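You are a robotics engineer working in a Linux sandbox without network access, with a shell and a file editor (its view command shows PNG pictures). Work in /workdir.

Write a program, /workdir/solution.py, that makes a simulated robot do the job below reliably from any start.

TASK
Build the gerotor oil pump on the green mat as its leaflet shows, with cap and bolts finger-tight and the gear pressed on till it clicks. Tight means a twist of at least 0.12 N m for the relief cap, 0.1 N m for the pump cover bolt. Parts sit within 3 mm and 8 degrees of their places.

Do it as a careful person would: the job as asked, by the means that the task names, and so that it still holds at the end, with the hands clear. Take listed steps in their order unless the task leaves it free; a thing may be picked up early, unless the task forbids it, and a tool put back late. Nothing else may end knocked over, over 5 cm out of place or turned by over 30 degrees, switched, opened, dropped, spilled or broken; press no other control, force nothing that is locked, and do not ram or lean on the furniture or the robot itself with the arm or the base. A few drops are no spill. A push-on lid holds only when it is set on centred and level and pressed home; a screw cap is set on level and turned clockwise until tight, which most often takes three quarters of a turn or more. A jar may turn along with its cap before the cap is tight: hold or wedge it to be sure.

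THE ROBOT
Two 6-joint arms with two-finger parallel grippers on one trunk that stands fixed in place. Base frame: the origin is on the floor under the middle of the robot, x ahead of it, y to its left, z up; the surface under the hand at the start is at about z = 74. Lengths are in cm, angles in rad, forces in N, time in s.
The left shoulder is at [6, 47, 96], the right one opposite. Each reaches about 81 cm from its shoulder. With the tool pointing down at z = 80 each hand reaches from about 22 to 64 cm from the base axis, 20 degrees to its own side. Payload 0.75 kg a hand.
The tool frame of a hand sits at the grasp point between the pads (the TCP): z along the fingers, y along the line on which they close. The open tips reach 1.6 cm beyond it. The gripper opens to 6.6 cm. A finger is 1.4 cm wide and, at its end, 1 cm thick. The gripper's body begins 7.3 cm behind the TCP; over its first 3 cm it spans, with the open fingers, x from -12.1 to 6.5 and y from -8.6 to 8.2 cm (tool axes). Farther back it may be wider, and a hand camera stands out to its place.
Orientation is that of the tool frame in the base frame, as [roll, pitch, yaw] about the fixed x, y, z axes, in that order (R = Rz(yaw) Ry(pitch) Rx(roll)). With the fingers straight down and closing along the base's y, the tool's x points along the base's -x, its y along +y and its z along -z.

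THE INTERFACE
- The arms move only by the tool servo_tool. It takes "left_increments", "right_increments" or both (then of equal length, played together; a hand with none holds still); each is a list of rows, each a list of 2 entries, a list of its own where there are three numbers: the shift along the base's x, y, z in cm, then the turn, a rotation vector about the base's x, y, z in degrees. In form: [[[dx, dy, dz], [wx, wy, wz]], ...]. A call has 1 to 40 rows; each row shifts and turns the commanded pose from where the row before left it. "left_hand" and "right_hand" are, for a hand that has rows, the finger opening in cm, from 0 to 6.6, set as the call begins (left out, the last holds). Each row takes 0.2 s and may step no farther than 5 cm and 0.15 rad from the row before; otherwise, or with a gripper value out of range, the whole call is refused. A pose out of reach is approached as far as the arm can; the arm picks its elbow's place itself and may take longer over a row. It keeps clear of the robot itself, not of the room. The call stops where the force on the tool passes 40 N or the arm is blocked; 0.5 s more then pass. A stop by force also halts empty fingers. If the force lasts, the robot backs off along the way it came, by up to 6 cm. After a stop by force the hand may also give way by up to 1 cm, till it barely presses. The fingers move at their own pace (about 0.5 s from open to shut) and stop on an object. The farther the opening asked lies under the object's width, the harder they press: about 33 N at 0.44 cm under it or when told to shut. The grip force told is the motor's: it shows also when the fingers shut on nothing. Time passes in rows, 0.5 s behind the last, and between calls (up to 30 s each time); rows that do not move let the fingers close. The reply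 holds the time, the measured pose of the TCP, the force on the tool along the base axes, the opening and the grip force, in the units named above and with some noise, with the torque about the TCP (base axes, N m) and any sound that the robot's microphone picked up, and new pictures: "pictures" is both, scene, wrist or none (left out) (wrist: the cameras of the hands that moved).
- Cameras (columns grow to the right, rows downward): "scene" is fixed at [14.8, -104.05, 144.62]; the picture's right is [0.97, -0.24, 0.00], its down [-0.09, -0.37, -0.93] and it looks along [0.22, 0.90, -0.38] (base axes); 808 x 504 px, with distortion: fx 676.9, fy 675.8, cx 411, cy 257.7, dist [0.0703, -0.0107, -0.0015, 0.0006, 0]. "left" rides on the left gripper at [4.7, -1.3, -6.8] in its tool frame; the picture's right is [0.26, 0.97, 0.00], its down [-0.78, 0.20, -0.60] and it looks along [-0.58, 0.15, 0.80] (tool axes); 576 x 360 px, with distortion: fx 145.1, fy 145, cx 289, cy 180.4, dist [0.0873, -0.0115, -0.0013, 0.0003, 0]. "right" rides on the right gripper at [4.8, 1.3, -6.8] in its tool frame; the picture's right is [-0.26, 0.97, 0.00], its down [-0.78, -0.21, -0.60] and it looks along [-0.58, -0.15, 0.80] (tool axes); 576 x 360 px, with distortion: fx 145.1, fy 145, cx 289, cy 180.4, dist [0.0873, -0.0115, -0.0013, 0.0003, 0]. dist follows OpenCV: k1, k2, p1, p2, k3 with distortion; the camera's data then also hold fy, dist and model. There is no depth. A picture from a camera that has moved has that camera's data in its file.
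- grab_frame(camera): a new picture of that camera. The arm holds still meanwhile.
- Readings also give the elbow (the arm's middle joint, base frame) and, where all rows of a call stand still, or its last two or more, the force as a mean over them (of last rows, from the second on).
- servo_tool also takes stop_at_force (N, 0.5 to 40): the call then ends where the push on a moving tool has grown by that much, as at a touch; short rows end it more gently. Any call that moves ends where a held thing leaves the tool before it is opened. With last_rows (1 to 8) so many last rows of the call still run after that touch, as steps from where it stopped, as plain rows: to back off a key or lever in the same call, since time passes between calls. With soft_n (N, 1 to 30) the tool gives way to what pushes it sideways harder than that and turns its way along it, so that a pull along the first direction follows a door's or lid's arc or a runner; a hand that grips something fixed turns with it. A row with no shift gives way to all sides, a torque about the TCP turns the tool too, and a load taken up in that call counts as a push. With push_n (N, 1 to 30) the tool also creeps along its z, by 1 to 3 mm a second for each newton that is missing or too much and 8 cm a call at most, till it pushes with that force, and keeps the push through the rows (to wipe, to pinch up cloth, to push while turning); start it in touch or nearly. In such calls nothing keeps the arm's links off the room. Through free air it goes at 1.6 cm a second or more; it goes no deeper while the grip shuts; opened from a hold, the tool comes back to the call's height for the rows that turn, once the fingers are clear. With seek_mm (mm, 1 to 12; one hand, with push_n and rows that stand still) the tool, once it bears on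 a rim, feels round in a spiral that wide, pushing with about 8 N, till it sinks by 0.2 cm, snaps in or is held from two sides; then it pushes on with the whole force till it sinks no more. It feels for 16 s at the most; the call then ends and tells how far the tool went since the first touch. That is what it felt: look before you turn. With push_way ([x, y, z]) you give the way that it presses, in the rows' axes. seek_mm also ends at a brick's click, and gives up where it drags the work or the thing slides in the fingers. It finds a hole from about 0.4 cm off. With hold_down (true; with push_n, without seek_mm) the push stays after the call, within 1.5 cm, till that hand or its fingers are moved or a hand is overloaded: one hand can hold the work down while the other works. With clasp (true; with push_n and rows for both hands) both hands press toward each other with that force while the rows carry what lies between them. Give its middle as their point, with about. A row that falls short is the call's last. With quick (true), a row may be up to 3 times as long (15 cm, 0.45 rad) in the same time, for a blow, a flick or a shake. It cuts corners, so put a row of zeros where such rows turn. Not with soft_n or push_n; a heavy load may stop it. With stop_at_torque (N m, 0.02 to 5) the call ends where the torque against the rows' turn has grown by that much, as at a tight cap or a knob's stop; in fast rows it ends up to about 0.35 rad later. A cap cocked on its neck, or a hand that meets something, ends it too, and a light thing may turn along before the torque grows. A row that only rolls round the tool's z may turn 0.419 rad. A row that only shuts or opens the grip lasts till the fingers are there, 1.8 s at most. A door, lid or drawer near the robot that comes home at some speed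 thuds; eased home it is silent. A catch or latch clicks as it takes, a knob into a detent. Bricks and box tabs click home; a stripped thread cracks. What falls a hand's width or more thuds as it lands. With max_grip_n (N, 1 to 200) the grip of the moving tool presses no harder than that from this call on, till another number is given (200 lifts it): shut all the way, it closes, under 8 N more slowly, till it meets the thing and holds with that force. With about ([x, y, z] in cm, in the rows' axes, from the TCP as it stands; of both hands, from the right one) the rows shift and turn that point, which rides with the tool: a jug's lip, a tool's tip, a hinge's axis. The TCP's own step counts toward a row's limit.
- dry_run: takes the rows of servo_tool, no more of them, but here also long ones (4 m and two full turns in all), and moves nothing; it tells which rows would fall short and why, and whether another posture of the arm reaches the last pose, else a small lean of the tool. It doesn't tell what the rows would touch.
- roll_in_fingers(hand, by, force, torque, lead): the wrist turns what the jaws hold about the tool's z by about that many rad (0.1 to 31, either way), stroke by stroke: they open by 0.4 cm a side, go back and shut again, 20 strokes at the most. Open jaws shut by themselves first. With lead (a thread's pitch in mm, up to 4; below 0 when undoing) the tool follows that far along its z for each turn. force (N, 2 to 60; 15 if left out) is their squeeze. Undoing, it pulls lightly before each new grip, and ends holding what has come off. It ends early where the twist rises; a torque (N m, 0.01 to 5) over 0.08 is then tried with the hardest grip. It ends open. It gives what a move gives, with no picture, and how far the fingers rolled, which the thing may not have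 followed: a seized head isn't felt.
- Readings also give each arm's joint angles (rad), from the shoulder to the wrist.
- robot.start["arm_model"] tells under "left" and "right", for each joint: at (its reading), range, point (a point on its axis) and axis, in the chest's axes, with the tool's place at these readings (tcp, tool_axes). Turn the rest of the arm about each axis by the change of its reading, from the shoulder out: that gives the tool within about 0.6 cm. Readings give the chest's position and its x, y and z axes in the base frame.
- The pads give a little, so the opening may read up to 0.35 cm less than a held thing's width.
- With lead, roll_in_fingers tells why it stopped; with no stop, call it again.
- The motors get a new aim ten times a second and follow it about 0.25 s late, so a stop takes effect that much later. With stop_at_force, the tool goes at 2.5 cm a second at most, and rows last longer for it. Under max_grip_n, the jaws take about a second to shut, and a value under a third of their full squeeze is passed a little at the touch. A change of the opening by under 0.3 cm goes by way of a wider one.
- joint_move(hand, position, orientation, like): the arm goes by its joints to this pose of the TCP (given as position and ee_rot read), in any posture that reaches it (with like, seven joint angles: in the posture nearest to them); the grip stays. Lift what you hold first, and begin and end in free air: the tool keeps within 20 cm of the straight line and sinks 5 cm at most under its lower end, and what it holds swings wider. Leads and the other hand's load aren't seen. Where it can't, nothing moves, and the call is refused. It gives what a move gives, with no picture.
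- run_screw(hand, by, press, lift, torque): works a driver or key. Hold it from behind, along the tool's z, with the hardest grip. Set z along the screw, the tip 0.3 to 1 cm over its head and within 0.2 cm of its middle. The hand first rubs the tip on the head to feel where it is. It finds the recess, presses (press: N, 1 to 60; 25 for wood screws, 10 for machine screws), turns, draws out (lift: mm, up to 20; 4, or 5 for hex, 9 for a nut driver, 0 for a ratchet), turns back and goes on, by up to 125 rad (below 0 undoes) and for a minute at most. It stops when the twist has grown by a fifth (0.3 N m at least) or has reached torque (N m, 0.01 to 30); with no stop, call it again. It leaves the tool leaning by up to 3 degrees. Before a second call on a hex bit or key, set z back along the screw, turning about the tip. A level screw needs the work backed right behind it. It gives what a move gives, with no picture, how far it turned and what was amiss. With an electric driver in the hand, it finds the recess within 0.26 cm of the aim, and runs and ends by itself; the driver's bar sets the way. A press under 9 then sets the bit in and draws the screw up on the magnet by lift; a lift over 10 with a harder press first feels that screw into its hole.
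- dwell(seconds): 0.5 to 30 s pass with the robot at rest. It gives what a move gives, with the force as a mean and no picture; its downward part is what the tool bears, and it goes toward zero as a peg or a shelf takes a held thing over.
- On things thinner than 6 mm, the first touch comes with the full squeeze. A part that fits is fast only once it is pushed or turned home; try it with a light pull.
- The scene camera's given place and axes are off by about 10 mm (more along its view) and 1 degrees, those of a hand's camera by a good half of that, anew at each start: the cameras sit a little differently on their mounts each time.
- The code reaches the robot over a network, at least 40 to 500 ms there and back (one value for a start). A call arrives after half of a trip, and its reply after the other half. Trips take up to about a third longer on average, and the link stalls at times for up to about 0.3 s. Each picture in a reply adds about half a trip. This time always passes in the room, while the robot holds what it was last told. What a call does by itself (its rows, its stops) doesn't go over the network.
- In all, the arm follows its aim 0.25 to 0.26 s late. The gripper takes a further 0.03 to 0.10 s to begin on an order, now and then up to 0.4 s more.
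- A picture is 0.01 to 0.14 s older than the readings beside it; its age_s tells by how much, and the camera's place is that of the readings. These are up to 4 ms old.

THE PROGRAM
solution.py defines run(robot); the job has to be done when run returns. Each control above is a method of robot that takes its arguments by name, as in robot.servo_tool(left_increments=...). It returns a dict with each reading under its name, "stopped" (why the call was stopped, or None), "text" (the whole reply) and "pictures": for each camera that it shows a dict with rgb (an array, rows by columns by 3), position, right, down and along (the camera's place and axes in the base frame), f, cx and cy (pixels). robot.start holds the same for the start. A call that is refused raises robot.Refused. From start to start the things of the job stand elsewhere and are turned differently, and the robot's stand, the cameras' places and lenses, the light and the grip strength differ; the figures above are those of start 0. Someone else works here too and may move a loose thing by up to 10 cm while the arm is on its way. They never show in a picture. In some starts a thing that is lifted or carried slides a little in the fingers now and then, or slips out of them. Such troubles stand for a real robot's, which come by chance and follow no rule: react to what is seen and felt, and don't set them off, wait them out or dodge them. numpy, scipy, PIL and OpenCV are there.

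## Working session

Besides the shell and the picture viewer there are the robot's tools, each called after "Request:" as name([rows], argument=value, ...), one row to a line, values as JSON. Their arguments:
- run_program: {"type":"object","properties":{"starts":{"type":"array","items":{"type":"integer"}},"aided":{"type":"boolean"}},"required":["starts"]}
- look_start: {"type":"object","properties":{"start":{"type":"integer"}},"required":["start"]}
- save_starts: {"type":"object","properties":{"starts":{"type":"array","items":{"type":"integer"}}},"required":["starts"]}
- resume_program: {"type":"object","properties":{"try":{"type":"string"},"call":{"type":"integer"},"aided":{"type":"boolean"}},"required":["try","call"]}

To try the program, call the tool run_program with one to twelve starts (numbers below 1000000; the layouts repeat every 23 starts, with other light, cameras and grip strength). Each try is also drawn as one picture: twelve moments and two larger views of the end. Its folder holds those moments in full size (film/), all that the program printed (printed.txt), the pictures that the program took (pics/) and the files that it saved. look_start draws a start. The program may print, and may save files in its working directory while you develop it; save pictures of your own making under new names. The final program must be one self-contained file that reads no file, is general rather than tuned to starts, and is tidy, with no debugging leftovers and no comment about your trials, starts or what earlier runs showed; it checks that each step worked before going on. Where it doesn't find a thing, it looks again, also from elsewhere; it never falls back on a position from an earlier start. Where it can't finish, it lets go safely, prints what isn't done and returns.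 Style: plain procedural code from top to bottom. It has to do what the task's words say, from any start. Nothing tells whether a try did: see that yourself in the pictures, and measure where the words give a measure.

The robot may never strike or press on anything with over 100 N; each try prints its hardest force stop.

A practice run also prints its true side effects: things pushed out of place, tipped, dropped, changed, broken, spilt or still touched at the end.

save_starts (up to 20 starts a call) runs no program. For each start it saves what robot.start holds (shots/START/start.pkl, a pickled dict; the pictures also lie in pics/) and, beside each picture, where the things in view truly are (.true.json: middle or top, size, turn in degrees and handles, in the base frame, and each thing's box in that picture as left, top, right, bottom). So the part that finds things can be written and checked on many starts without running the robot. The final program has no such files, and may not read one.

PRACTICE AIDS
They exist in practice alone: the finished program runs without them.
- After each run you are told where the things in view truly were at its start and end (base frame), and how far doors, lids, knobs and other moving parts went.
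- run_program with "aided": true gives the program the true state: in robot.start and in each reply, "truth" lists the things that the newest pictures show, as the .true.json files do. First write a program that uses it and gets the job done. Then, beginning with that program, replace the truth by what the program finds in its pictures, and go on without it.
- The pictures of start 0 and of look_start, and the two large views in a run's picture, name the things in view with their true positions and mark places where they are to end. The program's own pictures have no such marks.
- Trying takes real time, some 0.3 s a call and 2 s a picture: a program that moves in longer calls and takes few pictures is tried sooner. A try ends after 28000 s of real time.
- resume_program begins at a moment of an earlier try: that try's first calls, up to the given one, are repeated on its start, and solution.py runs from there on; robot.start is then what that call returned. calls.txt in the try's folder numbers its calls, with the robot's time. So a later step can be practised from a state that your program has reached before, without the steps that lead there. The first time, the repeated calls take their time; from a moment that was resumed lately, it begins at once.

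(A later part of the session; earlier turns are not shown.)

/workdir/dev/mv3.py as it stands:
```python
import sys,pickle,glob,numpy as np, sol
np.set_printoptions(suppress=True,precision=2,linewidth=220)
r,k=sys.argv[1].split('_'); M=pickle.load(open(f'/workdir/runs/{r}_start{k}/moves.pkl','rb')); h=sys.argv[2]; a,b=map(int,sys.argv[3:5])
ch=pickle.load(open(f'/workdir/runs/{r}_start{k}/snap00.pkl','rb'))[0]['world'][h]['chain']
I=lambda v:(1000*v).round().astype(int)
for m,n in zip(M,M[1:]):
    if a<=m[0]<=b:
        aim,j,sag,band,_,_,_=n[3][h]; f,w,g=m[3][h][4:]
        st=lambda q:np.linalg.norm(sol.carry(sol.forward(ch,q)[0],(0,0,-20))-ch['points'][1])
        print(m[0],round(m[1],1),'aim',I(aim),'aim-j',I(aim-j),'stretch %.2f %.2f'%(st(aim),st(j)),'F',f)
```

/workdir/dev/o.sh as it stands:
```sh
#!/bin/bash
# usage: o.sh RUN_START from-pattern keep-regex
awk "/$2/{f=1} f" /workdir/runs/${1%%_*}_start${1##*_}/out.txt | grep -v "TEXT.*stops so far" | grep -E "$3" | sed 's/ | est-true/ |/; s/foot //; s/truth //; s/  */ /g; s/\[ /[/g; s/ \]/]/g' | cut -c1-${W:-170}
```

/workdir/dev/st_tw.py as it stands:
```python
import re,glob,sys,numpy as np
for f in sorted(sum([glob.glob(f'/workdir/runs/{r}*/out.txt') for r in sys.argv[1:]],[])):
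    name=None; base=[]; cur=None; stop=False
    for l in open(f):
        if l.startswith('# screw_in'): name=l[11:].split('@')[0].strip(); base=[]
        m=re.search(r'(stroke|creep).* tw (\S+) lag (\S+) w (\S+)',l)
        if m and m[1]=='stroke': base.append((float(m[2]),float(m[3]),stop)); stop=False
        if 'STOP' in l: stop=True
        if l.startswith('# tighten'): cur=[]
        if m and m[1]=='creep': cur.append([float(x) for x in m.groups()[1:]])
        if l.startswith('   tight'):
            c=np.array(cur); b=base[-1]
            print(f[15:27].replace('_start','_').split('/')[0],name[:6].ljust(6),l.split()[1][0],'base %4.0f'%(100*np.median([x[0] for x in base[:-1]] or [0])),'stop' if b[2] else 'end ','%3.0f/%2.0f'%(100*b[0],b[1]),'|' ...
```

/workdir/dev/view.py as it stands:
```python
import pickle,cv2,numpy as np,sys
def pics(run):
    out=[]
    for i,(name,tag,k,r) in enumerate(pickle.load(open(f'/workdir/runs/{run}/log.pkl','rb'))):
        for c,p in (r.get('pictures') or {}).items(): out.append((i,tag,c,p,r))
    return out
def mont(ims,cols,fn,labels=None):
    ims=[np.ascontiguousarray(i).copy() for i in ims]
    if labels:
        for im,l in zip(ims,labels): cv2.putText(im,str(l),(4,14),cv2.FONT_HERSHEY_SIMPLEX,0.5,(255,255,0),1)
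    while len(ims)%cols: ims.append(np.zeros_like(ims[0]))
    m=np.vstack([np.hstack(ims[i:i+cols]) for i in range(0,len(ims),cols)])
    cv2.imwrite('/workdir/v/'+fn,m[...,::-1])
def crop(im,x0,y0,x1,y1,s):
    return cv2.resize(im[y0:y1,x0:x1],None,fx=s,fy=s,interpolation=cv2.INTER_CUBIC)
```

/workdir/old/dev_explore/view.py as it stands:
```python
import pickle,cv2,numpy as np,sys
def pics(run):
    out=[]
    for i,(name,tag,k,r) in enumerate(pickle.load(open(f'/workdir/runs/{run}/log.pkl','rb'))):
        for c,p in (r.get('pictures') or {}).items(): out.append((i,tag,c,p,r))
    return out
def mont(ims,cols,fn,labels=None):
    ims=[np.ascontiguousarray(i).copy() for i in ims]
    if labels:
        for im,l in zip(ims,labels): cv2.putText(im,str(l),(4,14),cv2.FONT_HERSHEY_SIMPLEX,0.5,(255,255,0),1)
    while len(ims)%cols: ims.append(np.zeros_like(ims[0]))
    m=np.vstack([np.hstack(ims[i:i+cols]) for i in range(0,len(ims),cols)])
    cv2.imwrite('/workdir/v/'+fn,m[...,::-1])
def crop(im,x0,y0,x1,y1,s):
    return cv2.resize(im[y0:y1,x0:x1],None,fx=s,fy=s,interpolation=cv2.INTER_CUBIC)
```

Request:
run_program(starts=[923,926,927,932,933,936,939,930,938,940,928,921], aided=true)

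```text
start 923: the program ran to its end; ended at 1711 s after 954 calls; force stops 0; side effects: none; picture: runs/030_start923/film.png
truly, at the start (base frame, cm): pump body middle [53.2, -5.3, 76.0], turned -47.0 degrees; outer rotor middle [41.0, 10.5, 74.7], turned -121.0 degrees; inner rotor with shaft middle [32.5, 10.1, 78.2], turned -65.0 degrees; pump cover middle [62.3, 13.0, 75.0], turned 45.0 degrees; brass relief plunger middle [51.4, 5.7, 74.8], turned 84.0 degrees; red relief spring middle [32.5, -9.5, 76.1], turned -90.0 degrees; pump cover bolt middle [32.5, 2.0, 75.8], turned -90.0 degrees; pump cover bolt middle [32.5, -3.5, 75.8], turned -90.0 degrees; relief cap middle [53.3, -19.8, 74.9], turned 21.0 degrees; drive gear middle [42.7, -21.7, 74.9], turned 121.0 degrees; fuel injector middle [37.8, -32.2, 78.3], turned -90.0 degrees; injector grommet middle [31.0, -31.8, 74.7], turned -90.0 degrees; fuel injector middle [37.8, -37.2, 78.3], turned -90.0 degrees; injector grommet middle [31.0, -36.8, 74.7], turned -90.0 degrees; fuel injector middle [37.8, -42.2, 78.3], turned -90.0 degrees; injector grommet middle [31.0, -41.8, 74.7], turned -90.0 degrees
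truly, at the end (base frame, cm): pump body middle [43.0, -11.6, 76.0], turned 102.0 degrees; outer rotor middle [43.9, -11.2, 76.1], turned -142.0 degrees; inner rotor with shaft middle [44.0, -11.5, 77.6], turned -113.0 degrees; pump cover middle [44.0, -11.5, 77.8], turned -79.0 degrees; pump cover bolt middle [45.0, -16.2, 77.3], turned 151.0 degrees; pump cover bolt middle [43.0, -6.6, 77.3], turned -87.0 degrees; relief cap middle [38.3, -12.6, 78.2], turned 121.0 degrees; drive gear middle [44.0, -11.5, 79.8], turned 114.0 degrees; fuel injector middle [37.8, -32.2, 78.3], turned -90.0 degrees; fuel injector middle [37.8, -37.2, 78.3], turned -90.0 degrees; fuel injector middle [37.8, -42.2, 78.3], turned -90.0 degrees; injector grommet middle [31.0, -31.8, 74.7], turned -90.0 degrees; injector grommet middle [31.0, -36.8, 74.7], turned -90.0 degrees; injector grommet middle [31.0, -41.8, 74.7], turned -90.0 degrees; fuel injector middle [37.8, -47.2, 78.3], turned -90.0 degrees; injector grommet middle [31.0, -46.8, 74.7], turned -90.0 degrees

start 926: the program ran to its end; ended at 1786 s after 965 calls; force stops 0; side effects: none; picture: runs/030_start926/film.png
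truly, at the start (base frame, cm): pump body middle [45.1, 7.0, 76.0], turned 30.0 degrees; outer rotor middle [46.3, 26.2, 74.7], turned -68.0 degrees; inner rotor with shaft middle [32.5, 25.1, 78.2], turned -65.0 degrees; pump cover middle [59.0, 27.4, 75.0], turned 179.0 degrees; brass relief plunger middle [30.6, -6.2, 74.8], turned -97.0 degrees; red relief spring middle [32.5, 5.5, 76.1], turned -90.0 degrees; pump cover bolt middle [32.5, 17.0, 75.8], turned -90.0 degrees; pump cover bolt middle [32.5, 11.5, 75.8], turned -90.0 degrees; relief cap middle [36.9, -11.1, 74.9], turned -17.0 degrees; drive gear middle [45.5, -9.2, 74.9], turned 98.0 degrees; fuel injector middle [37.8, -17.2, 78.3], turned -90.0 degrees; fuel injector middle [37.8, -22.2, 78.3], turned -90.0 degrees; injector grommet middle [31.0, -16.8, 74.7], turned -90.0 degrees; fuel injector middle [37.8, -27.2, 78.3], turned -90.0 degrees; injector grommet middle [31.0, -21.8, 74.7], turned -90.0 degrees; injector grommet middle [31.0, -26.8, 74.7], turned -90.0 degrees
truly, at the end (base frame, cm): pump body middle [42.7, 15.5, 76.0], turned 29.0 degrees; inner rotor with shaft middle [43.2, 14.6, 77.6], turned -111.0 degrees; pump cover middle [43.2, 14.6, 77.8], turned -150.0 degrees; pump cover bolt middle [38.9, 12.2, 77.3], turned 179.0 degrees; pump cover bolt middle [47.5, 17.0, 77.3], turned -69.0 degrees; relief cap middle [40.3, 19.6, 78.2], turned 119.0 degrees; drive gear middle [43.2, 14.6, 79.8], turned 144.0 degrees; fuel injector middle [37.8, -32.2, 78.3], turned -90.0 degrees; rail spacer middle [31.0, -37.3, 76.0], turned -90.0 degrees; fuel injector middle [37.8, -27.2, 78.3], turned -90.0 degrees; rail spacer middle [31.0, -42.5, 76.0], turned -90.0 degrees; brass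 pressure sensor middle [38.5, -37.6, 77.8], turned -90.0 degrees; injector grommet middle [31.0, -31.8, 74.7], turned -90.0 degrees; injector grommet middle [31.0, -26.8, 74.7], turned -90.0 degrees; fuel injector middle [37.8, -22.2, 78.3], turned -90.0 degrees; red pulse damper middle [38.5, -43.6, 77.4], turned -90.0 degrees

start 927: the program ran to its end; ended at 1498 s after 873 calls; force stops 0; side effects: none; picture: runs/030_start927/film.png
truly, at the start (base frame, cm): pump body middle [53.6, 3.4, 76.0], turned -43.0 degrees; outer rotor middle [43.4, 18.2, 74.7], turned 39.0 degrees; inner rotor with shaft middle [32.5, 25.1, 78.2], turned -65.0 degrees; pump cover middle [57.4, 20.6, 75.0], turned 178.0 degrees; brass relief plunger middle [39.9, 10.8, 74.8], turned 180.0 degrees; red relief spring middle [32.5, 5.5, 76.1], turned -90.0 degrees; pump cover bolt middle [32.5, 17.0, 75.8], turned -90.0 degrees; pump cover bolt middle [32.5, 11.5, 75.8], turned -90.0 degrees; relief cap middle [36.5, 4.5, 74.9], turned 60.0 degrees; drive gear middle [37.4, -6.0, 74.9], turned 116.0 degrees; fuel injector middle [37.8, -17.2, 78.3], turned -90.0 degrees; fuel injector middle [37.8, -22.2, 78.3], turned -90.0 degrees; injector grommet middle [31.0, -16.8, 74.7], turned -90.0 degrees; injector grommet middle [31.0, -21.8, 74.7], turned -90.0 degrees; fuel injector middle [37.8, -27.2, 78.3], turned -90.0 degrees; injector grommet middle [31.0, -26.8, 74.7], turned -90.0 degrees
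truly, at the end (base frame, cm): pump body middle [41.4, 26.5, 76.0], turned 55.0 degrees; inner rotor with shaft middle [42.3, 25.9, 77.6], turned -61.0 degrees; pump cover middle [42.3, 25.9, 77.8], turned -125.0 degrees; pump cover bolt middle [39.5, 21.9, 77.3], turned -163.0 degrees; pump cover bolt middle [45.1, 29.9, 77.3], turned -46.0 degrees; relief cap middle [37.5, 29.2, 78.2], turned -75.0 degrees; drive gear middle [42.3, 25.9, 79.8], turned 159.0 degrees; rail spacer middle [31.0, -37.3, 76.0], turned -90.0 degrees; fuel injector middle [37.8, -32.2, 78.3], turned -90.0 degrees; fuel injector middle [37.8, -27.2, 78.3], turned -90.0 degrees; rail spacer middle [31.0, -42.5, 76.0], turned -90.0 degrees; brass pressure sensor middle [38.5, -37.6, 77.8], turned -90.0 degrees; injector grommet middle [31.0, -31.8, 74.7], turned -90.0 degrees; injector grommet middle [31.0, -26.8, 74.7], turned -90.0 degrees; red pulse damper middle [38.5, -43.6, 77.4], turned -90.0 degrees; fuel injector middle [37.8, -22.2, 78.3], turned -90.0 degrees

start 932: the program ran to its end; ended at 1418 s after 959 calls; force stops 0; side effects: none; picture: runs/030_start932/film.png
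truly, at the start (base frame, cm): pump body middle [46.5, -16.1, 76.0], turned -79.0 degrees; outer rotor middle [41.7, -1.8, 74.7], turned -163.0 degrees; inner rotor with shaft middle [32.5, 0.1, 78.2], turned -65.0 degrees; pump cover middle [55.4, -0.1, 75.0], turned -22.0 degrees; brass relief plunger middle [63.7, -11.7, 74.8], turned -17.0 degrees; red relief spring middle [32.5, -19.5, 76.1], turned -90.0 degrees; pump cover bolt middle [32.5, -8.0, 75.8], turned -90.0 degrees; pump cover bolt middle [32.5, -13.5, 75.8], turned -90.0 degrees; relief cap middle [47.2, -26.4, 74.9], turned 2.0 degrees; drive gear middle [61.9, -20.1, 74.9], turned -52.0 degrees; fuel injector middle [37.8, -42.2, 78.3], turned -90.0 degrees; fuel injector middle [37.8, -47.2, 78.3], turned -90.0 degrees; injector grommet middle [31.0, -41.8, 74.7], turned -90.0 degrees; fuel injector middle [37.8, -52.2, 78.3], turned -90.0 degrees; injector grommet middle [31.0, -46.8, 74.7], turned -90.0 degrees; injector grommet middle [31.0, -51.8, 74.7], turned -90.0 degrees
truly, at the end (base frame, cm): pump body middle [46.5, -16.7, 76.0], turned -87.0 degrees; outer rotor middle [45.5, -17.1, 76.1], turned 179.0 degrees; inner rotor with shaft middle [45.5, -16.8, 77.6], turned -115.0 degrees; pump cover middle [45.5, -16.8, 77.8], turned -86.0 degrees; brass relief plunger middle [51.2, -16.4, 75.4], turned -39.0 degrees; pump cover bolt middle [45.2, -11.9, 77.3], turned -110.0 degrees; pump cover bolt middle [45.7, -21.7, 77.3], turned 112.0 degrees; relief cap middle [51.3, -16.4, 78.2], turned -84.0 degrees; drive gear middle [45.5, -16.8, 79.8], turned -36.0 degrees; fuel injector middle [37.8, -42.2, 78.3], turned -90.0 degrees; injector grommet middle [31.0, -41.8, 74.7],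 turned -90.0 degrees; fuel injector middle [37.8, -47.2, 78.3], turned -90.0 degrees; injector grommet middle [31.0, -46.8, 74.7], turned -90.0 degrees; fuel injector middle [37.8, -52.2, 78.3], turned -90.0 degrees; injector grommet middle [31.0, -51.8, 74.7], turned -90.0 degrees; fuel injector middle [37.8, -57.2, 78.3], turned -90.0 degrees

start 933: the program ran to its end; ended at 1554 s after 894 calls; force stops 0; side effects: none; picture: runs/030_start933/film.png
truly, at the start (base frame, cm): pump body middle [49.1, -16.5, 76.0], turned -86.0 degrees; outer rotor middle [60.7, -14.5, 74.7], turned -162.0 degrees; inner rotor with shaft middle [32.5, 5.1, 78.2], turned -65.0 degrees; pump cover middle [50.8, 1.2, 75.0], turned 117.0 degrees; brass relief plunger middle [39.9, -20.6, 74.8], turned -105.0 degrees; red relief spring middle [32.5, -14.4, 76.1], turned -90.0 degrees; pump cover bolt middle [32.5, -2.9, 75.8], turned -90.0 degrees; pump cover bolt middle [32.5, -8.4, 75.8], turned -90.0 degrees; relief cap middle [41.1, -5.3, 74.9], turned -83.0 degrees; drive gear middle [38.8, -29.1, 74.9], turned -169.0 degrees; fuel injector middle [37.8, -37.2, 78.3], turned -90.0 degrees; fuel injector middle [37.8, -42.2, 78.3], turned -90.0 degrees; injector grommet middle [31.0, -36.7, 74.7], turned -90.0 degrees; fuel injector middle [37.8, -47.2, 78.3], turned -90.0 degrees; injector grommet middle [31.0, -41.7, 74.7], turned -90.0 degrees; injector grommet middle [31.0, -46.7, 74.7], turned -90.0 degrees
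truly, at the end (base frame, cm): pump body middle [48.4, -17.8, 76.0], turned -90.0 degrees; outer rotor middle [47.4, -18.0, 76.1], turned 131.0 degrees; inner rotor with shaft middle [47.4, -17.8, 77.6], turned -82.0 degrees; pump cover middle [47.4, -17.8, 77.8], turned 91.0 degrees; pump cover bolt middle [47.4, -12.9, 77.3], turned -113.0 degrees; pump cover bolt middle [47.4, -22.7, 77.3], turned 130.0 degrees; relief cap middle [53.2, -17.8, 78.2], turned -117.0 degrees; drive gear middle [47.4, -17.8, 79.8], turned 176.0 degrees; fuel injector middle [37.8, -37.2, 78.3], turned -90.0 degrees; fuel injector middle [37.8, -42.2, 78.3], turned -90.0 degrees; injector grommet middle [31.0, -36.7, 74.7], turned -90.0 degrees; injector grommet middle [31.0, -41.7, 74.7], turned -90.0 degrees; fuel injector middle [37.8, -47.2, 78.3], turned -90.0 degrees; injector grommet middle [31.0, -46.7, 74.7], turned -90.0 degrees; fuel injector middle [37.8, -52.2, 78.3], turned -90.0 degrees; injector grommet middle [31.0, -51.7, 74.7], turned -90.0 degrees

start 936: the program ran to its end; ended at 2070 s after 1115 calls; force stops 0; side effects: none; picture: runs/030_start936/film.png
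truly, at the start (base frame, cm): pump body middle [46.2, -5.3, 76.0], turned -174.0 degrees; outer rotor middle [43.5, 9.7, 74.7], turned -19.0 degrees; inner rotor with shaft middle [32.5, 15.1, 78.2], turned -65.0 degrees; pump cover middle [62.2, 3.6, 75.0], turned -94.0 degrees; brass relief plunger middle [27.2, -21.5, 74.8], turned 50.0 degrees; red relief spring middle [32.5, -4.4, 76.1], turned -90.0 degrees; pump cover bolt middle [32.5, 7.1, 75.8], turned -90.0 degrees; pump cover bolt middle [32.5, 1.6, 75.8], turned -90.0 degrees; relief cap middle [37.3, -17.6, 74.9], turned 59.0 degrees; drive gear middle [55.3, -18.4, 74.9], turned -149.0 degrees; fuel injector middle [37.8, -27.2, 78.3], turned -90.0 degrees; fuel injector middle [37.8, -32.2, 78.3], turned -90.0 degrees; fuel injector middle [37.8, -37.2, 78.3], turned -90.0 degrees; injector grommet middle [31.0, -26.7, 74.7], turned -90.0 degrees; injector grommet middle [31.0, -31.7, 74.7], turned -90.0 degrees; fuel injector middle [37.8, -42.2, 78.3], turned -90.0 degrees
truly, at the end (base frame, cm): pump body middle [41.3, -13.4, 76.0], turned 87.0 degrees; outer rotor middle [42.4, -13.3, 76.1], turned -165.0 degrees; inner rotor with shaft middle [42.4, -13.5, 77.6], turned -43.0 degrees; pump cover middle [42.3, -13.5, 77.8], turned -93.0 degrees; pump cover bolt middle [42.1, -18.4, 77.3], turned 104.0 degrees; pump cover bolt middle [42.6, -8.6, 77.3], turned -122.0 degrees; relief cap middle [36.5, -13.2, 78.2], turned 125.0 degrees; drive gear middle [42.4, -13.5, 79.8], turned -140.0 degrees; fuel injector middle [37.8, -32.2, 78.3], turned -90.0 degrees; fuel injector middle [37.8, -37.2, 78.3], turned -90.0 degrees; fuel injector middle [37.8, -27.2, 78.3], turned -90.0 degrees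; fuel injector middle [37.8, -42.2, 78.3], turned -90.0 degrees; injector grommet middle [31.0, -31.7, 74.7], turned -90.0 degrees; injector grommet middle [31.0, -36.7, 74.7], turned -90.0 degrees; injector grommet middle [31.0, -26.7, 74.7], turned -90.0 degrees; injector grommet middle [31.0, -41.7, 74.7], turned -90.0 degrees

start 939: the program ran to its end; ended at 2013 s after 1373 calls; force stops 0; side effects: none; picture: runs/030_start939/film.png
truly, at the start (base frame, cm): pump body middle [47.1, -8.4, 76.0], turned 122.0 degrees; outer rotor middle [42.0, 15.1, 74.7], turned -110.0 degrees; inner rotor with shaft middle [32.5, 15.1, 78.2], turned -65.0 degrees; pump cover middle [62.7, 11.2, 75.0], turned -70.0 degrees; brass relief plunger middle [34.8, -12.1, 74.8], turned -12.0 degrees; red relief spring middle [32.5, -4.4, 76.1], turned -90.0 degrees; pump cover bolt middle [32.5, 7.1, 75.8], turned -90.0 degrees; pump cover bolt middle [32.5, 1.6, 75.8], turned -90.0 degrees; relief cap middle [38.1, 4.4, 74.9], turned 82.0 degrees; drive gear middle [59.8, -1.9, 74.9], turned -176.0 degrees; fuel injector middle [37.8, -27.2, 78.3], turned -90.0 degrees; fuel injector middle [37.8, -32.2, 78.3], turned -90.0 degrees; injector grommet middle [31.0, -26.7, 74.7], turned -90.0 degrees; fuel injector middle [37.8, -37.2, 78.3], turned -90.0 degrees; injector grommet middle [31.0, -31.7, 74.7], turned -90.0 degrees; injector grommet middle [31.0, -36.7, 74.7], turned -90.0 degrees
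truly, at the end (base frame, cm): pump body middle [43.7, 10.0, 76.0], turned -180.0 degrees; inner rotor with shaft middle [43.7, 10.9, 77.6], turned -42.0 degrees; pump cover middle [43.7, 10.9, 77.8], turned -180.0 degrees; pump cover bolt middle [48.6, 11.0, 77.3], turned -105.0 degrees; pump cover bolt middle [38.8, 11.0, 77.3], turned 176.0 degrees; relief cap middle [43.7, 5.2, 78.2], turned -161.0 degrees; drive gear middle [43.7, 10.9, 79.8], turned -43.0 degrees; fuel injector middle [37.8, -32.2, 78.3], turned -90.0 degrees; fuel injector middle [37.8, -37.2, 78.3], turned -90.0 degrees; fuel injector middle [37.8, -27.2, 78.3], turned -90.0 degrees; fuel injector middle [37.8, -42.2, 78.3], turned -90.0 degrees; injector grommet middle [31.0, -31.7, 74.7], turned -90.0 degrees; injector grommet middle [31.0, -36.7, 74.7], turned -90.0 degrees; injector grommet middle [31.0, -26.7, 74.7], turned -90.0 degrees; injector grommet middle [31.0, -41.7, 74.7], turned -90.0 degrees; rail spacer middle [31.0, -47.2, 76.0], turned -90.0 degrees

start 930: the program ran to its end; ended at 1859 s after 1162 calls; force stops 0; side effects: none; picture: runs/030_start930/film.png
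truly, at the start (base frame, cm): pump body middle [66.4, -17.5, 76.0], turned -35.0 degrees; outer rotor middle [51.4, -9.5, 74.7], turned 3.0 degrees; inner rotor with shaft middle [42.5, 10.1, 78.2], turned -65.0 degrees; pump cover middle [57.7, 9.2, 75.0], turned 93.0 degrees; brass relief plunger middle [54.9, -24.6, 74.8], turned 108.0 degrees; red relief spring middle [42.5, -9.5, 76.1], turned -90.0 degrees; pump cover bolt middle [42.5, 2.0, 75.8], turned -90.0 degrees; pump cover bolt middle [42.5, -3.5, 75.8], turned -90.0 degrees; relief cap middle [47.1, -15.6, 74.9], turned -75.0 degrees; drive gear middle [46.3, -22.5, 74.9], turned 108.0 degrees; fuel injector middle [47.8, -32.2, 78.3], turned -90.0 degrees; injector grommet middle [41.0, -31.8, 74.7], turned -90.0 degrees; fuel injector middle [47.8, -37.2, 78.3], turned -90.0 degrees; injector grommet middle [41.0, -36.8, 74.7], turned -90.0 degrees; fuel injector middle [47.8, -42.2, 78.3], turned -90.0 degrees; injector grommet middle [41.0, -41.8, 74.7], turned -90.0 degrees
truly, at the end (base frame, cm): pump body middle [42.8, -19.2, 76.0], turned 59.0 degrees; outer rotor middle [43.8, -19.5, 76.1], turned -39.0 degrees; inner rotor with shaft middle [43.6, -19.7, 77.6], turned 28.0 degrees; pump cover middle [43.6, -19.8, 77.8], turned 59.0 degrees; pump cover bolt middle [41.1, -24.0, 77.3], turned -143.0 degrees; pump cover bolt middle [46.1, -15.6, 77.3], turned -143.0 degrees; relief cap middle [38.7, -16.8, 78.2], turned 151.0 degrees; drive gear middle [43.6, -19.7, 79.8], turned 147.0 degrees; injector grommet middle [41.0, -31.8, 74.7], turned -90.0 degrees; injector grommet middle [41.0, -36.8, 74.7], turned -90.0 degrees; injector grommet middle [41.0, -41.8, 74.7], turned -90.0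 degrees; fuel injector middle [47.8, -32.2, 78.3], turned -90.0 degrees; fuel injector middle [47.8, -37.2, 78.3], turned -90.0 degrees; fuel injector middle [47.8, -42.2, 78.3], turned -90.0 degrees; injector grommet middle [41.0, -46.8, 74.7], turned -90.0 degrees; fuel injector middle [47.8, -47.2, 78.3], turned -90.0 degrees

start 938: the program ran to its end; ended at 1438 s after 902 calls; force stops 0; side effects: none; picture: runs/030_start938/film.png
truly, at the start (base frame, cm): pump body middle [43.8, -1.2, 76.0], turned 174.0 degrees; outer rotor middle [43.2, 26.4, 74.7], turned -128.0 degrees; inner rotor with shaft middle [32.5, 20.1, 78.2], turned -65.0 degrees; pump cover middle [63.2, 13.5, 75.0], turned -100.0 degrees; brass relief plunger middle [39.2, 8.9, 74.8], turned 71.0 degrees; red relief spring middle [32.5, 0.5, 76.1], turned -90.0 degrees; pump cover bolt middle [32.5, 12.0, 75.8], turned -90.0 degrees; pump cover bolt middle [32.5, 6.5, 75.8], turned -90.0 degrees; relief cap middle [35.3, -14.5, 74.9], turned -122.0 degrees; drive gear middle [51.7, 18.1, 74.9], turned -92.0 degrees; fuel injector middle [37.8, -22.2, 78.3], turned -90.0 degrees; fuel injector middle [37.8, -27.2, 78.3], turned -90.0 degrees; injector grommet middle [31.0, -21.8, 74.7], turned -90.0 degrees; fuel injector middle [37.8, -32.2, 78.3], turned -90.0 degrees; injector grommet middle [31.0, -26.8, 74.7], turned -90.0 degrees; injector grommet middle [31.0, -31.8, 74.7], turned -90.0 degrees
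truly, at the end (base frame, cm): pump body middle [45.8, 20.6, 76.0], turned -50.0 degrees; inner rotor with shaft middle [45.0, 19.9, 77.6], turned -41.0 degrees; pump cover middle [45.1, 19.9, 77.8], turned -49.0 degrees; pump cover bolt middle [41.9, 23.7, 77.3], turned 25.0 degrees; pump cover bolt middle [48.2, 16.2, 77.3], turned -92.0 degrees; relief cap middle [49.5, 23.6, 78.2], turned -35.0 degrees; drive gear middle [45.0, 19.9, 79.8], turned -100.0 degrees; fuel injector middle [37.8, -32.2, 78.3], turned -90.0 degrees; fuel injector middle [37.8, -37.2, 78.3], turned -90.0 degrees; fuel injector middle [37.8, -27.2, 78.3], turned -90.0 degrees; rail spacer middle [31.0, -42.3, 76.0], turned -90.0 degrees; injector grommet middle [31.0, -31.8, 74.7], turned -90.0 degrees; injector grommet middle [31.0, -36.8, 74.7], turned -90.0 degrees; injector grommet middle [31.0, -26.8, 74.7], turned -90.0 degrees; fuel injector middle [37.8, -22.2, 78.3], turned -90.0 degrees; brass pressure sensor middle [38.5, -42.6, 77.8], turned -90.0 degrees

start 940: the program ran to its end; ended at 333 s after 239 calls; force stops 33, the hardest at 40 N; side effects: op body is still touched; picture: runs/030_start940/film.png
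truly, at the start (base frame, cm): pump body middle [54.3, -13.9, 76.0], turned 102.0 degrees; outer rotor middle [41.8, 10.9, 74.7], turned 22.0 degrees; inner rotor with shaft middle [32.5, 15.1, 78.2], turned -65.0 degrees; pump cover middle [63.2, 12.7, 75.0], turned 91.0 degrees; brass relief plunger middle [51.5, 5.3, 74.8], turned -56.0 degrees; red relief spring middle [32.5, -4.5, 76.1], turned -90.0 degrees; pump cover bolt middle [32.5, 7.0, 75.8], turned -90.0 degrees; pump cover bolt middle [32.5, 1.5, 75.8], turned -90.0 degrees; relief cap middle [51.1, 11.8, 74.9], turned 122.0 degrees; drive gear middle [26.8, 4.2, 74.9], turned -109.0 degrees; fuel injector middle [37.8, -27.2, 78.3], turned -90.0 degrees; injector grommet middle [31.0, -26.8, 74.7], turned -90.0 degrees; fuel injector middle [37.8, -32.2, 78.3], turned -90.0 degrees; injector grommet middle [31.0, -31.8, 74.7], turned -90.0 degrees; fuel injector middle [37.8, -37.2, 78.3], turned -90.0 degrees; injector grommet middle [31.0, -36.8, 74.7], turned -90.0 degrees
truly, at the end (base frame, cm): pump body middle [40.1, 4.6, 77.2], turned -151.0 degrees; outer rotor middle [39.4, 0.7, 74.7], turned 28.0 degrees; inner rotor with shaft middle [32.5, 15.1, 78.2], turned -65.0 degrees; pump cover middle [63.2, 12.7, 75.0], turned 91.0 degrees; brass relief plunger middle [51.5, 5.3, 74.8], turned -56.0 degrees; red relief spring middle [32.5, -4.5, 76.1], turned -90.0 degrees; pump cover bolt middle [32.5, 7.0, 75.8], turned -90.0 degrees; pump cover bolt middle [32.5, 1.5, 75.8], turned -90.0 degrees; relief cap middle [51.1, 11.8, 74.9], turned 122.0 degrees; drive gear middle [26.8, 4.2, 74.9], turned -109.0 degrees; fuel injector middle [37.8, -27.2, 78.3], turned -90.0 degrees; injector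 grommet middle [31.0, -26.8, 74.7], turned -90.0 degrees; oil pump leaflet middle [78.1, 1.4, 95.3], turned -88.0 degrees; fuel injector middle [37.8, -32.2, 78.3], turned -90.0 degrees; fuel injector middle [37.8, -37.2, 78.3], turned -90.0 degrees

start 928: the program ran to its end; ended at 1750 s after 1280 calls; force stops 0; side effects: none; picture: runs/030_start928/film.png
truly, at the start (base frame, cm): pump body middle [52.1, 0.1, 76.0], turned 99.0 degrees; outer rotor middle [40.0, 15.0, 74.7], turned 13.0 degrees; inner rotor with shaft middle [32.5, 20.1, 78.2], turned -65.0 degrees; pump cover middle [59.8, 19.5, 75.0], turned -82.0 degrees; brass relief plunger middle [47.8, -14.3, 74.8], turned 112.0 degrees; red relief spring middle [32.5, 0.5, 76.1], turned -90.0 degrees; pump cover bolt middle [32.5, 12.0, 75.8], turned -90.0 degrees; pump cover bolt middle [32.5, 6.5, 75.8], turned -90.0 degrees; relief cap middle [46.7, 16.1, 74.9], turned 88.0 degrees; drive gear middle [40.1, 5.9, 74.9], turned -86.0 degrees; fuel injector middle [37.8, -22.2, 78.3], turned -90.0 degrees; injector grommet middle [31.0, -21.8, 74.7], turned -90.0 degrees; fuel injector middle [37.8, -27.2, 78.3], turned -90.0 degrees; injector grommet middle [31.0, -26.8, 74.7], turned -90.0 degrees; fuel injector middle [37.8, -32.2, 78.3], turned -90.0 degrees; injector grommet middle [31.0, -31.8, 74.7], turned -90.0 degrees
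truly, at the end (base frame, cm): pump body middle [52.7, 19.8, 76.0], turned 40.0 degrees; inner rotor with shaft middle [53.4, 19.1, 77.6], turned -99.0 degrees; pump cover middle [53.3, 19.0, 77.8], turned -140.0 degrees; pump cover bolt middle [57.1, 22.2, 77.3], turned -71.0 degrees; pump cover bolt middle [49.6, 15.8, 77.9], turned 114.0 degrees; relief cap middle [49.6, 23.4, 78.2], turned -79.0 degrees; drive gear middle [40.1, 5.9, 74.9], turned -86.0 degrees; fuel injector middle [37.8, -32.2, 78.3], turned -90.0 degrees; fuel injector middle [37.8, -37.2, 78.3], turned -90.0 degrees; fuel injector middle [37.8, -27.2, 78.3], turned -90.0 degrees; rail spacer middle [31.0, -42.3, 76.0], turned -90.0 degrees; injector grommet middle [31.0, -36.8, 74.7], turned -90.0 degrees; injector grommet middle [31.0, -31.8, 74.7], turned -90.0 degrees; injector grommet middle [31.0, -26.8, 74.7], turned -90.0 degrees; brass pressure sensor middle [38.5, -42.6, 77.8], turned -90.0 degrees; fuel injector middle [37.8, -22.2, 78.3], turned -90.0 degrees

start 921: the program ran to its end; ended at 1744 s after 1073 calls; force stops 0; side effects: none; picture: runs/030_start921/film.png
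truly, at the start (base frame, cm): pump body middle [56.5, -13.0, 76.0], turned -64.0 degrees; outer rotor middle [49.4, 1.6, 74.7], turned 7.0 degrees; inner rotor with shaft middle [37.5, 5.1, 78.2], turned -65.0 degrees; pump cover middle [64.3, 3.8, 75.0], turned -67.0 degrees; brass relief plunger middle [31.9, 2.4, 74.8], turned 33.0 degrees; red relief spring middle [37.5, -14.4, 76.1], turned -90.0 degrees; pump cover bolt middle [37.5, -2.9, 75.8], turned -90.0 degrees; pump cover bolt middle [37.5, -8.4, 75.8], turned -90.0 degrees; relief cap middle [42.1, -17.9, 74.9], turned 178.0 degrees; drive gear middle [48.7, -29.7, 74.9], turned 124.0 degrees; fuel injector middle [42.8, -37.2, 78.3], turned -90.0 degrees; injector grommet middle [36.0, -36.7, 74.7], turned -90.0 degrees; fuel injector middle [42.8, -42.2, 78.3], turned -90.0 degrees; injector grommet middle [36.0, -41.7, 74.7], turned -90.0 degrees; fuel injector middle [42.8, -47.2, 78.3], turned -90.0 degrees; injector grommet middle [36.0, -46.7, 74.7], turned -90.0 degrees
truly, at the end (base frame, cm): pump body middle [48.8, -20.8, 76.0], turned 96.0 degrees; inner rotor with shaft middle [49.7, -20.6, 77.6], turned -62.0 degrees; pump cover middle [49.8, -20.6, 77.8], turned -84.0 degrees; pump cover bolt middle [50.3, -25.6, 77.3], turned 110.0 degrees; pump cover bolt middle [49.3, -15.8, 77.3], turned -102.0 degrees; relief cap middle [44.0, -21.3, 78.2], turned -9.0 degrees; drive gear middle [49.7, -20.6, 79.8], turned 104.0 degrees; fuel injector middle [42.8, -37.2, 78.3], turned -90.0 degrees; injector grommet middle [36.0, -36.7, 74.7], turned -90.0 degrees; injector grommet middle [36.0, -41.7, 74.7], turned -90.0 degrees; fuel injector middle [42.8, -42.2, 78.3], turned -90.0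 degrees; injector grommet middle [36.0, -46.7, 74.7], turned -90.0 degrees; fuel injector middle [42.8, -47.2, 78.3], turned -90.0 degrees; injector grommet middle [36.0, -51.7, 74.7], turned -90.0 degrees; fuel injector middle [42.8, -52.2, 78.3], turned -90.0 degrees; rail spacer middle [36.0, -57.2, 76.0], turned -90.0 degrees
```

```bash
cd /workdir; for d in runs/030_*; do echo "$d: $(grep -E "^Trouble|built|Not done|Traceback" $d/out.txt | cut -c1-90 | uniq | head -7 | tr '\n' ';')"; done; sed -i "s/'%.0f\/%.0f'%(100\*a,g-b\[1\])/'%.0f\/%.0f'%(100*a,g\/10)/; s/c\[:11\]/c[-9:]/; s/'dw %.2f'%(c\[-1,2\]-c\[0,2\])/'n',len(c),'dw %.2f'%(c[-1,2]-c[0,2])/" dev/st_tw.py; sed -i 's/g\/10/g/' dev/st_tw.py; python3 dev/st_tw.py 030 | cut -c1-150
```

```text
runs/030_start921: The pump is built. @1073;
runs/030_start923: The pump is built. @954;
runs/030_start926: The pump is built. @965;
runs/030_start927: The pump is built. @873;
runs/030_start928: Trouble: the cap did not go in @436;Trouble: the bolt 1 did not go in @723;Trouble: the bolt 1 did not go in @797;Trouble: the body is not where it was @1103;Trouble: the body is not where it was @1121;Trouble: the body is not where it was @1139;Trouble: the body is not where it was @1183;
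runs/030_start930: Trouble: the body slipped out of the fingers @185;The pump is built. @1162;
runs/030_start932: The pump is built. @959;
runs/030_start933: The pump is built. @894;
runs/030_start936: Trouble: the outer rotor did not go in @227;Trouble: the outer rotor met something as it was set down @237;The pump is built. @1115;
runs/030_start938: The pump is built. @902;
runs/030_start939: Trouble: the outer rotor did not go in @274;Trouble: the cap slipped out of the fingers @552;The pump is built. @1373;
runs/030_start940: Trouble: the body met something as it was set down @126;Trouble: the right arm was stopped: stopped in row 4 (right hand): the force on the tool p;Trouble: the right arm was stopped: stopped in row 2 (right hand): the force on the tool p;Trouble: the right arm was stopped: stopped in row 3 (right hand): the force on the tool p;Trouble: the right arm was stopped: stopped in row 5 (right hand): the force on the tool p;Trouble: the right arm was stopped: stopped in row 2 (right hand): the force on the tool p;Trouble: the right arm was stopped: stopped in row 3 (right hand): the force on the tool p;
30_921 cap    F base    0 end   13/13 | 4/9 0/8 -2/3 5/5 -0/9 6/-3 9/13 -1/4 n 8 dw 0.00
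30_921 cap    F base    8 end   11/ 1 | 7/9 11/11 8/7 -0/5 6/10 8/9 11/15 4/12 n 8 dw 0.00
30_921 cap    T base    9 stop  -7/ 7 | 16/17 17/18 21/21 31/25 29/22 n 5 dw 0.01
30_921 bolt 1 F base    2 end    9/ 3 | 2/7 0/6 4/4 6/13 4/10 -2/6 6/6 10/8 n 8 dw 0.00
30_921 bolt 1 T base    2 stop  -2/ 3 | 9/12 18/17 28/23 21/18 23/19 31/28 28/21 31/23 32/28 n 10 dw 0.01
30_921 bolt 2 T base    4 stop  -0/ 1 | 20/19 20/17 20/14 19/18 25/21 25/24 30/26 30/22 n 8 dw 0.00
30_923 cap    F base    4 end   18/ 8 | 6/7 5/8 6/7 6/5 4/2 4/5 5/1 4/2 n 8 dw 0.00
30_923 cap    T base    5 stop  -3/ 1 | 17/11 31/20 22/13 20/13 34/21 26/16 36/27 32/23 31/23 n 12 dw 0.01
30_923 bolt 1 F base    5 end   14/18 | 7/5 14/9 11/9 8/6 12/2 12/10 11/9 18/10 n 8 dw 0.00
30_923 bolt 1 T base    9 end   16/ 8 | 24/16 27/16 25/20 25/21 32/18 34/21 36/26 n 7 dw 0.01
30_923 bolt 2 T base    7 stop   1/ 5 | 14/17 22/13 21/15 26/19 26/15 30/16 30/21 34/24 n 8 dw 0.01
30_926 cap    T base    4 stop   3/ 2 | 20/18 13/20 21/20 24/24 25/22 31/23 27/23 32/27 n 8 dw 0.00
30_926 bolt 1 T base    3 stop   4/ 1 | 36/17 33/26 37/29 39/32 n 4 dw 0.01
30_926 bolt 2 T base    6 stop   3/ 4 | 20/11 21/17 19/17 25/20 27/18 28/21 33/20 31/23 35/29 n 9 dw 0.01
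30_927 cap    T base    2 stop   6/-0 | 17/21 28/16 49/35 n 3 dw 0.00
30_927 bolt 1 T base    1 stop  17/ 7 | 16/13 24/18 22/23 24/20 22/27 29/27 24/30 n 7 dw 0.00
30_927 bolt 2 F base    3 end   15/-0 | 8/9 7/6 10/7 13/9 11/9 10/8 9/11 14/11 n 8 dw 0.00
30_927 bolt 2 T base    3 stop   5/ 8 | 11/13 16/14 18/7 30/24 33/23 28/22 29/22 41/24 n 8 dw 0.01
30_928 cap    T base   -4 end    2/13 | 13/23 9/17 17/24 15/24 16/25 n 5 dw 0.00
30_928 bolt 1 T base   -3 stop  -6/ 3 | 13/19 24/23 27/27 30/31 n 4 dw 0.01
30_930 cap    F base    0 stop  10/13 | 10/13 -3/4 8/12 7/6 6/9 6/11 3/5 11/9 n 8 dw 0.00
30_930 cap    F base   10 end    9/ 8 | 9/11 8/7 7/10 8/8 5/10 10/13 12/11 8/8 n 8 dw 0.00
30_930 cap    T base    7 stop  -1/-0 | 18/18 18/25 22/21 21/22 27/24 24/19 25/22 32/28 n 8 dw 0.00
30_930 bolt 1 T base    1 stop  -4/ 1 | 23/16 25/22 28/24 29/30 n 4 dw 0.01
30_930 bolt 2 T base   -0 stop  -0/ 2 | 15/14 25/15 25/22 28/21 25/26 32/23 34/24 n 7 dw 0.00
30_932 cap    T base    1 end   10/13 | 18/16 16/22 20/22 24/18 21/21 23/24 n 6 dw 0.00
30_932 bolt 1 T base   -1 stop  -6/ 4 | 4/8 18/17 14/20 22/17 23/22 23/23 30/23 n 7 dw 0.01
30_932 bolt 2 T base   -2 stop   2/ 4 | 18/23 20/25 32/25 34/26 n 4 dw -0.01
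30_933 cap    T base    3 stop  -6/ 4 | 18/17 24/21 24/19 18/18 28/21 29/23 24/23 n 7 dw 0.00
30_933 bolt 1 T base    2 stop  -1/ 3 | 21/17 22/20 24/24 27/21 26/21 26/28 n 6 dw 0.01
30_933 bolt 2 F base   -1 end    8/11 | -3/3 1/6 -2/-2 -0/5 7/14 6/4 2/5 1/1 n 8 dw 0.00
30_933 bolt 2 T base    0 stop  -2/ 2 | 16/15 15/19 18/17 19/22 26/21 23/23 n 6 dw 0.01
30_936 cap    T base    7 stop  -3/ 2 | 25/18 34/22 34/25 31/21 24/11 37/19 n 6 dw 0.02
30_936 bolt 1 F base   12 end   14/ 6 | 8/6 8/6 4/4 8/7 8/3 9/6 11/4 9/8 n 8 dw 0.00
30_936 bolt 1 T base   11 stop   7/ 6 | 19/14 19/15 26/15 24/19 30/16 34/21 33/20 n 7 dw 0.01
30_936 bolt 2 T base   11 stop   6/ 7 | 20/14 24/14 20/12 29/23 30/20 30/22 35/20 46/31 42/24 n 9 dw 0.05
30_938 cap    T base    6 end   18/ 4 | 19/19 23/17 27/19 24/21 27/19 30/22 24/25 26/24 31/24 n 10 dw 0.00
30_938 bolt 1 T base    6 stop   2/ 2 | 22/13 21/15 24/21 22/25 29/24 35/21 31/21 n 7 dw 0.01
30_938 bolt 2 T base    2 stop   8/ 0 | 22/20 29/22 33/27 33/21 35/29 41/24 n 6 dw 0.01
30_939 cap    T base    3 stop   2/ 0 | 22/14 18/13 21/15 22/17 25/17 32/22 26/17 n 7 dw 0.00
30_939 bolt 1 T base    5 stop   4/ 1 | 16/16 19/18 25/16 28/20 24/17 30/24 31/23 n 7 dw 0.00
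30_939 bolt 2 T base    2 stop   3/ 5 | 25/12 21/13 25/23 14/14 34/21 31/27 33/30 n 7 dw 0.00
```

```bash
cd /workdir; W=170 dev/o.sh 030_940 "choose_arm" "^#|Trouble|  at |lowered|TEXT|STOP|in hand|^ *(body|outer rotor) \[|spot|pic" | head -56
```

```text
# choose_arm @47
# inspect body @47
 pic 12 call 51 right cap:0.75/62/1 plunger:0.77/48/1
 spot body 0.84[55.1 -14.7 74.]t0
# inspect outer rotor @51
 pic 13 call 55 right cover:0.86/47/1 rack:0.57/222/2 cap:0.84/26/2 inner rotor:0.64/165/1 plunger:0.71/44/1
 spot outer rotor 0.72[42. 10.2 74.]t0
# pick left outer rotor [0. -0.2 2.5]t0 @55
 pic 14 call 62 left body:0.85/230/0 outer rotor:0.79/216/1 bolt 1:0.65/82/2 bolt 2:0.64/54/4 rack:0.70/229/0 plunger:0.58/26/1 gear:0.78/43/1
 pic 15 call 64 left outer rotor:0.76/231/0 body:0.81/234/0 bolt 1:0.62/66/0 rack:0.66/129/1 bolt 2:0.67/9/0 plunger:0.62/34/1
 lowered 0.09 miss [-0.07 0.05] p 0.0
 lowered 0.03 miss [0. 0.03] p 0.0
 pic 16 call 76 left outer rotor:0.70/242/0 body:0.83/248/0 bolt 1:0.61/24/1 rack:0.69/72/1 plunger:0.69/36/1
 pic 17 call 78 left outer rotor:0.70/227/3 body:0.82/247/1 bolt 1:0.65/24/0 rack:0.69/74/1 plunger:0.70/36/0
 pic 18 call 81 left 
 in hand outer rotor [0.26 0.03 2.4] axis [-0. 0. -1.] w 5.46
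 in hand outer rotor [0.26 0.03 2.4] axis [-0. 0. -1.] w 5.46
# put left outer rotor [40.1 0.7 74.]t0 @81
 pic 19 call 85 left 
 in hand outer rotor [0.27 0.03 2.39] axis [-0. 0. -1.] w 5.46
 lowered 0.35 miss [-0.07 0.1] p 4.9
 pic 20 call 96 left body:0.83/268/0 outer rotor:0.81/212/0 rack:0.72/189/0 bolt 2:0.66/25/0 cap:0.77/107/0 cover:0.86/84/1 spring:0.68/40/0
# inspect body @96
 pic 21 call 103 right cap:0.73/68/1 plunger:0.76/47/0
 spot body 0.85[55.2 -14.7 74.]t0
# pick right body [-1.7 2.9 3.3]t33 @103
 pic 22 call 107 right body:0.71/435/0
 pic 23 call 109 right body:0.59/482/0
 lowered 0.05 miss [-0.03 0.1] p 0.0
 pic 24 call 114 right body:0.54/432/1
 pic 25 call 116 right body:0.28/409/35
 pic 26 call 119 right 
 in hand body [1.03 3.29 3.26] axis [-0.54 -0. -0.84] w 1.4
 in hand body [1.03 3.29 3.26] axis [-0.54 -0. -0.84] w 1.4
# put right body [42.3 12.1 74.]t0 @119
 pic 27 call 124 right 
 in hand body [1.05 3.3 3.26] axis [-0.54 0. -0.84] w 1.4
 lowered 2.37 miss [-0.25 -0.3] p 4.1
Trouble: the body met something as it was set down @126
 at put < shift < place_body
# back_off @126
 STOP 130 stopped in row 4 (right hand): the force on the tool passed its limit at 40 N (the readings are from after the
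Trouble: the right arm was stopped: stopped in row 4 (right hand): the force on the tool passed its limit at 40 N (the readings are from after the stop); the commanded po
 at turn_joints < move < withdraw < back_off
# back_off @131
 STOP 134 stopped in row 2 (right hand): the force on the tool passed its limit at 40 N (the readings are from after the
Trouble: the right arm was stopped: stopped in row 2 (right hand): the force on the tool passed its limit at 40 N (the readings are from after the stop); the commanded po
 at turn_joints < move < withdraw < back_off
# back_off @135
 STOP 138 stopped in row 2 (right hand): the force on the tool passed its limit at 40 N (the readings are from after the
Trouble: the right arm was stopped: stopped in row 2 (right hand): the force on the tool passed its limit at 40 N (the readings are from after the stop); the commanded po
 at turn_joints < move < withdraw < back_off
# back_off @139
 STOP 142 stopped in row 2 (right hand): the force on the tool passed its limit at 40 N (the readings are from after the
Trouble: the right arm was stopped: stopped in row 2 (right hand): the force on the tool passed its limit at 40 N (the readings are from after the stop); the commanded po
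 at turn_joints < move < withdraw < back_off
```

```bash
cd /workdir/dev; export OMP_NUM_THREADS=1 OPENBLAS_NUM_THREADS=1; python3 mv3.py 030_940 right 114 136 | cut -c1-130; grep -E "^ +(body|outer rotor) +\[" ../runs/030_start940/out.txt | tail -8 | cut -c1-150;  grep -m1 "STOP 130" ../runs/030_start940/out.txt | cut -c150-500; python3 show.py 030_start940 24,25,26,27 w
```

```text
114 193.4 aim [ -755   875  1206   587  1010 -1783] aim-j [ -1 -29  -2   8   0  -2] stretch 53.02 52.99 F [6.6, 5.9, -2.4]
115 194.9 aim [ -755   875  1206   587  1010 -1783] aim-j [  1 -29  -4   3   1  -1] stretch 53.02 52.96 F [0.8, 1.2, 0.7]
116 195.7 aim [ -755   875  1206   587  1010 -1783] aim-j [  1 -29  -4   5   1  -3] stretch 53.02 52.97 F [1.4, 2.5, 0.6]
117 196.8 aim [ -755   814  1211   579  1031 -1768] aim-j [  0 -66  -6  11   5  -7] stretch 52.95 52.86 F [9.2, 8.7, -12.9]
118 198.4 aim [ -758   772  1195   571  1067 -1740] aim-j [ -2 -66 -13   6   1   1] stretch 53.18 52.99 F [1.8, 1.7, -11.7]
119 199.2 aim [ -758   772  1195   571  1067 -1740] aim-j [ -2 -66 -12   6   0   0] stretch 53.18 53.00 F [0.1, -0.2, -11.6]
120 203.0 aim [ -758   772  1195   571  1067 -1740] aim-j [ -2 -65  -7   8  -3  -1] stretch 53.18 53.08 F [4.0, 3.3, -11.3]
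121 204.2 aim [ -753   700  1170   545  1147 -1678] aim-j [  3 -65 -17   5   2   2] stretch 53.55 53.31 F [0.2, 0.6, -11.9]
122 209.2 aim [-913 1073  535 -317  936  473] aim-j [ -1 -20 -13 -14 -11   9] stretch 59.70 59.63 F [-18.2, -22.9, -2.2]
123 210.8 aim [-906 1172  555 -356  828  513] aim-j [  2 -14 -14 -12 -10   0] stretch 59.59 59.51 F [-14.3, -16.5, 1.2]
124 211.6 aim [-906 1172  555 -356  828  513] aim-j [  2 -12 -18 -12  -4  -1] stretch 59.59 59.49 F [-11.5, -15.7, 0.7]
125 212.9 aim [-913 1180  555 -356  812  513] aim-j [ -3  -5 -11  -9 -18  -2] stretch 59.59 59.53 F [-22.4, -29.7, 4.0]
126 213.9 aim [-914 1188  555 -356  811  513] aim-j [ -2   4 -14  -8  -3  -2] stretch 59.59 59.51 F [-6.9, -10.0, 4.6]
127 214.9 aim [-911 1144  557 -357  807  512] aim-j [  2 -41 -23  -8   4  -4] stretch 59.58 59.45 F [14.4, 18.5, -6.2]
128 216.1 aim [-911 1144  557 -357  807  512] aim-j [  1 -40 -27  -7   7  -6] stretch 59.58 59.42 F [12.9, 16.6, -7.2]
129 217.1 aim [-911 1090  553 -347  841  499] aim-j [  1 -93 -16  -8  -6  -7] stretch 59.60 59.51 F [5.3, 6.5, -14.8]
130 218.4 aim [-912 1183  561 -330  862  496] aim-j [0 0 0 0 0 0] stretch 59.55 59.55 F [0.7, 0.7, -0.8]
131 219.2 aim [-912 1183  561 -330  862  496] aim-j [ 0 -3 -4 -2 -1 -1] stretch 59.55 59.53 F [-1.5, -3.3, 2.4]
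132 220.2 aim [-910 1122  554 -337  854  494] aim-j [  1 -61  -4  -8 -13  -6] stretch 59.59 59.57 F [-7.9, -8.7, -8.2]
133 221.4 aim [-910 1122  554 -337  854  494] aim-j [  1 -55 -12  -6  -9  -8] stretch 59.59 59.53 F [-8.4, -10.2, -7.8]
134 222.5 aim [-912 1181  560 -325  879  493] aim-j [0 0 0 0 0 0] stretch 59.56 59.56 F [-9.4, -11.5, -0.5]
135 223.4 aim [-912 1181  560 -325  879  493] aim-j [ 0 -4 -2 -3 -2 -5] stretch 59.56 59.55 F [-2.4, -2.9, 1.9]
136 224.4 aim [-910 1121  551 -332  872  495] aim-j [  2 -56  -6 -11  -9   0] stretch 59.61 59.58 F [-8.4, -11.1, -7.0]
```

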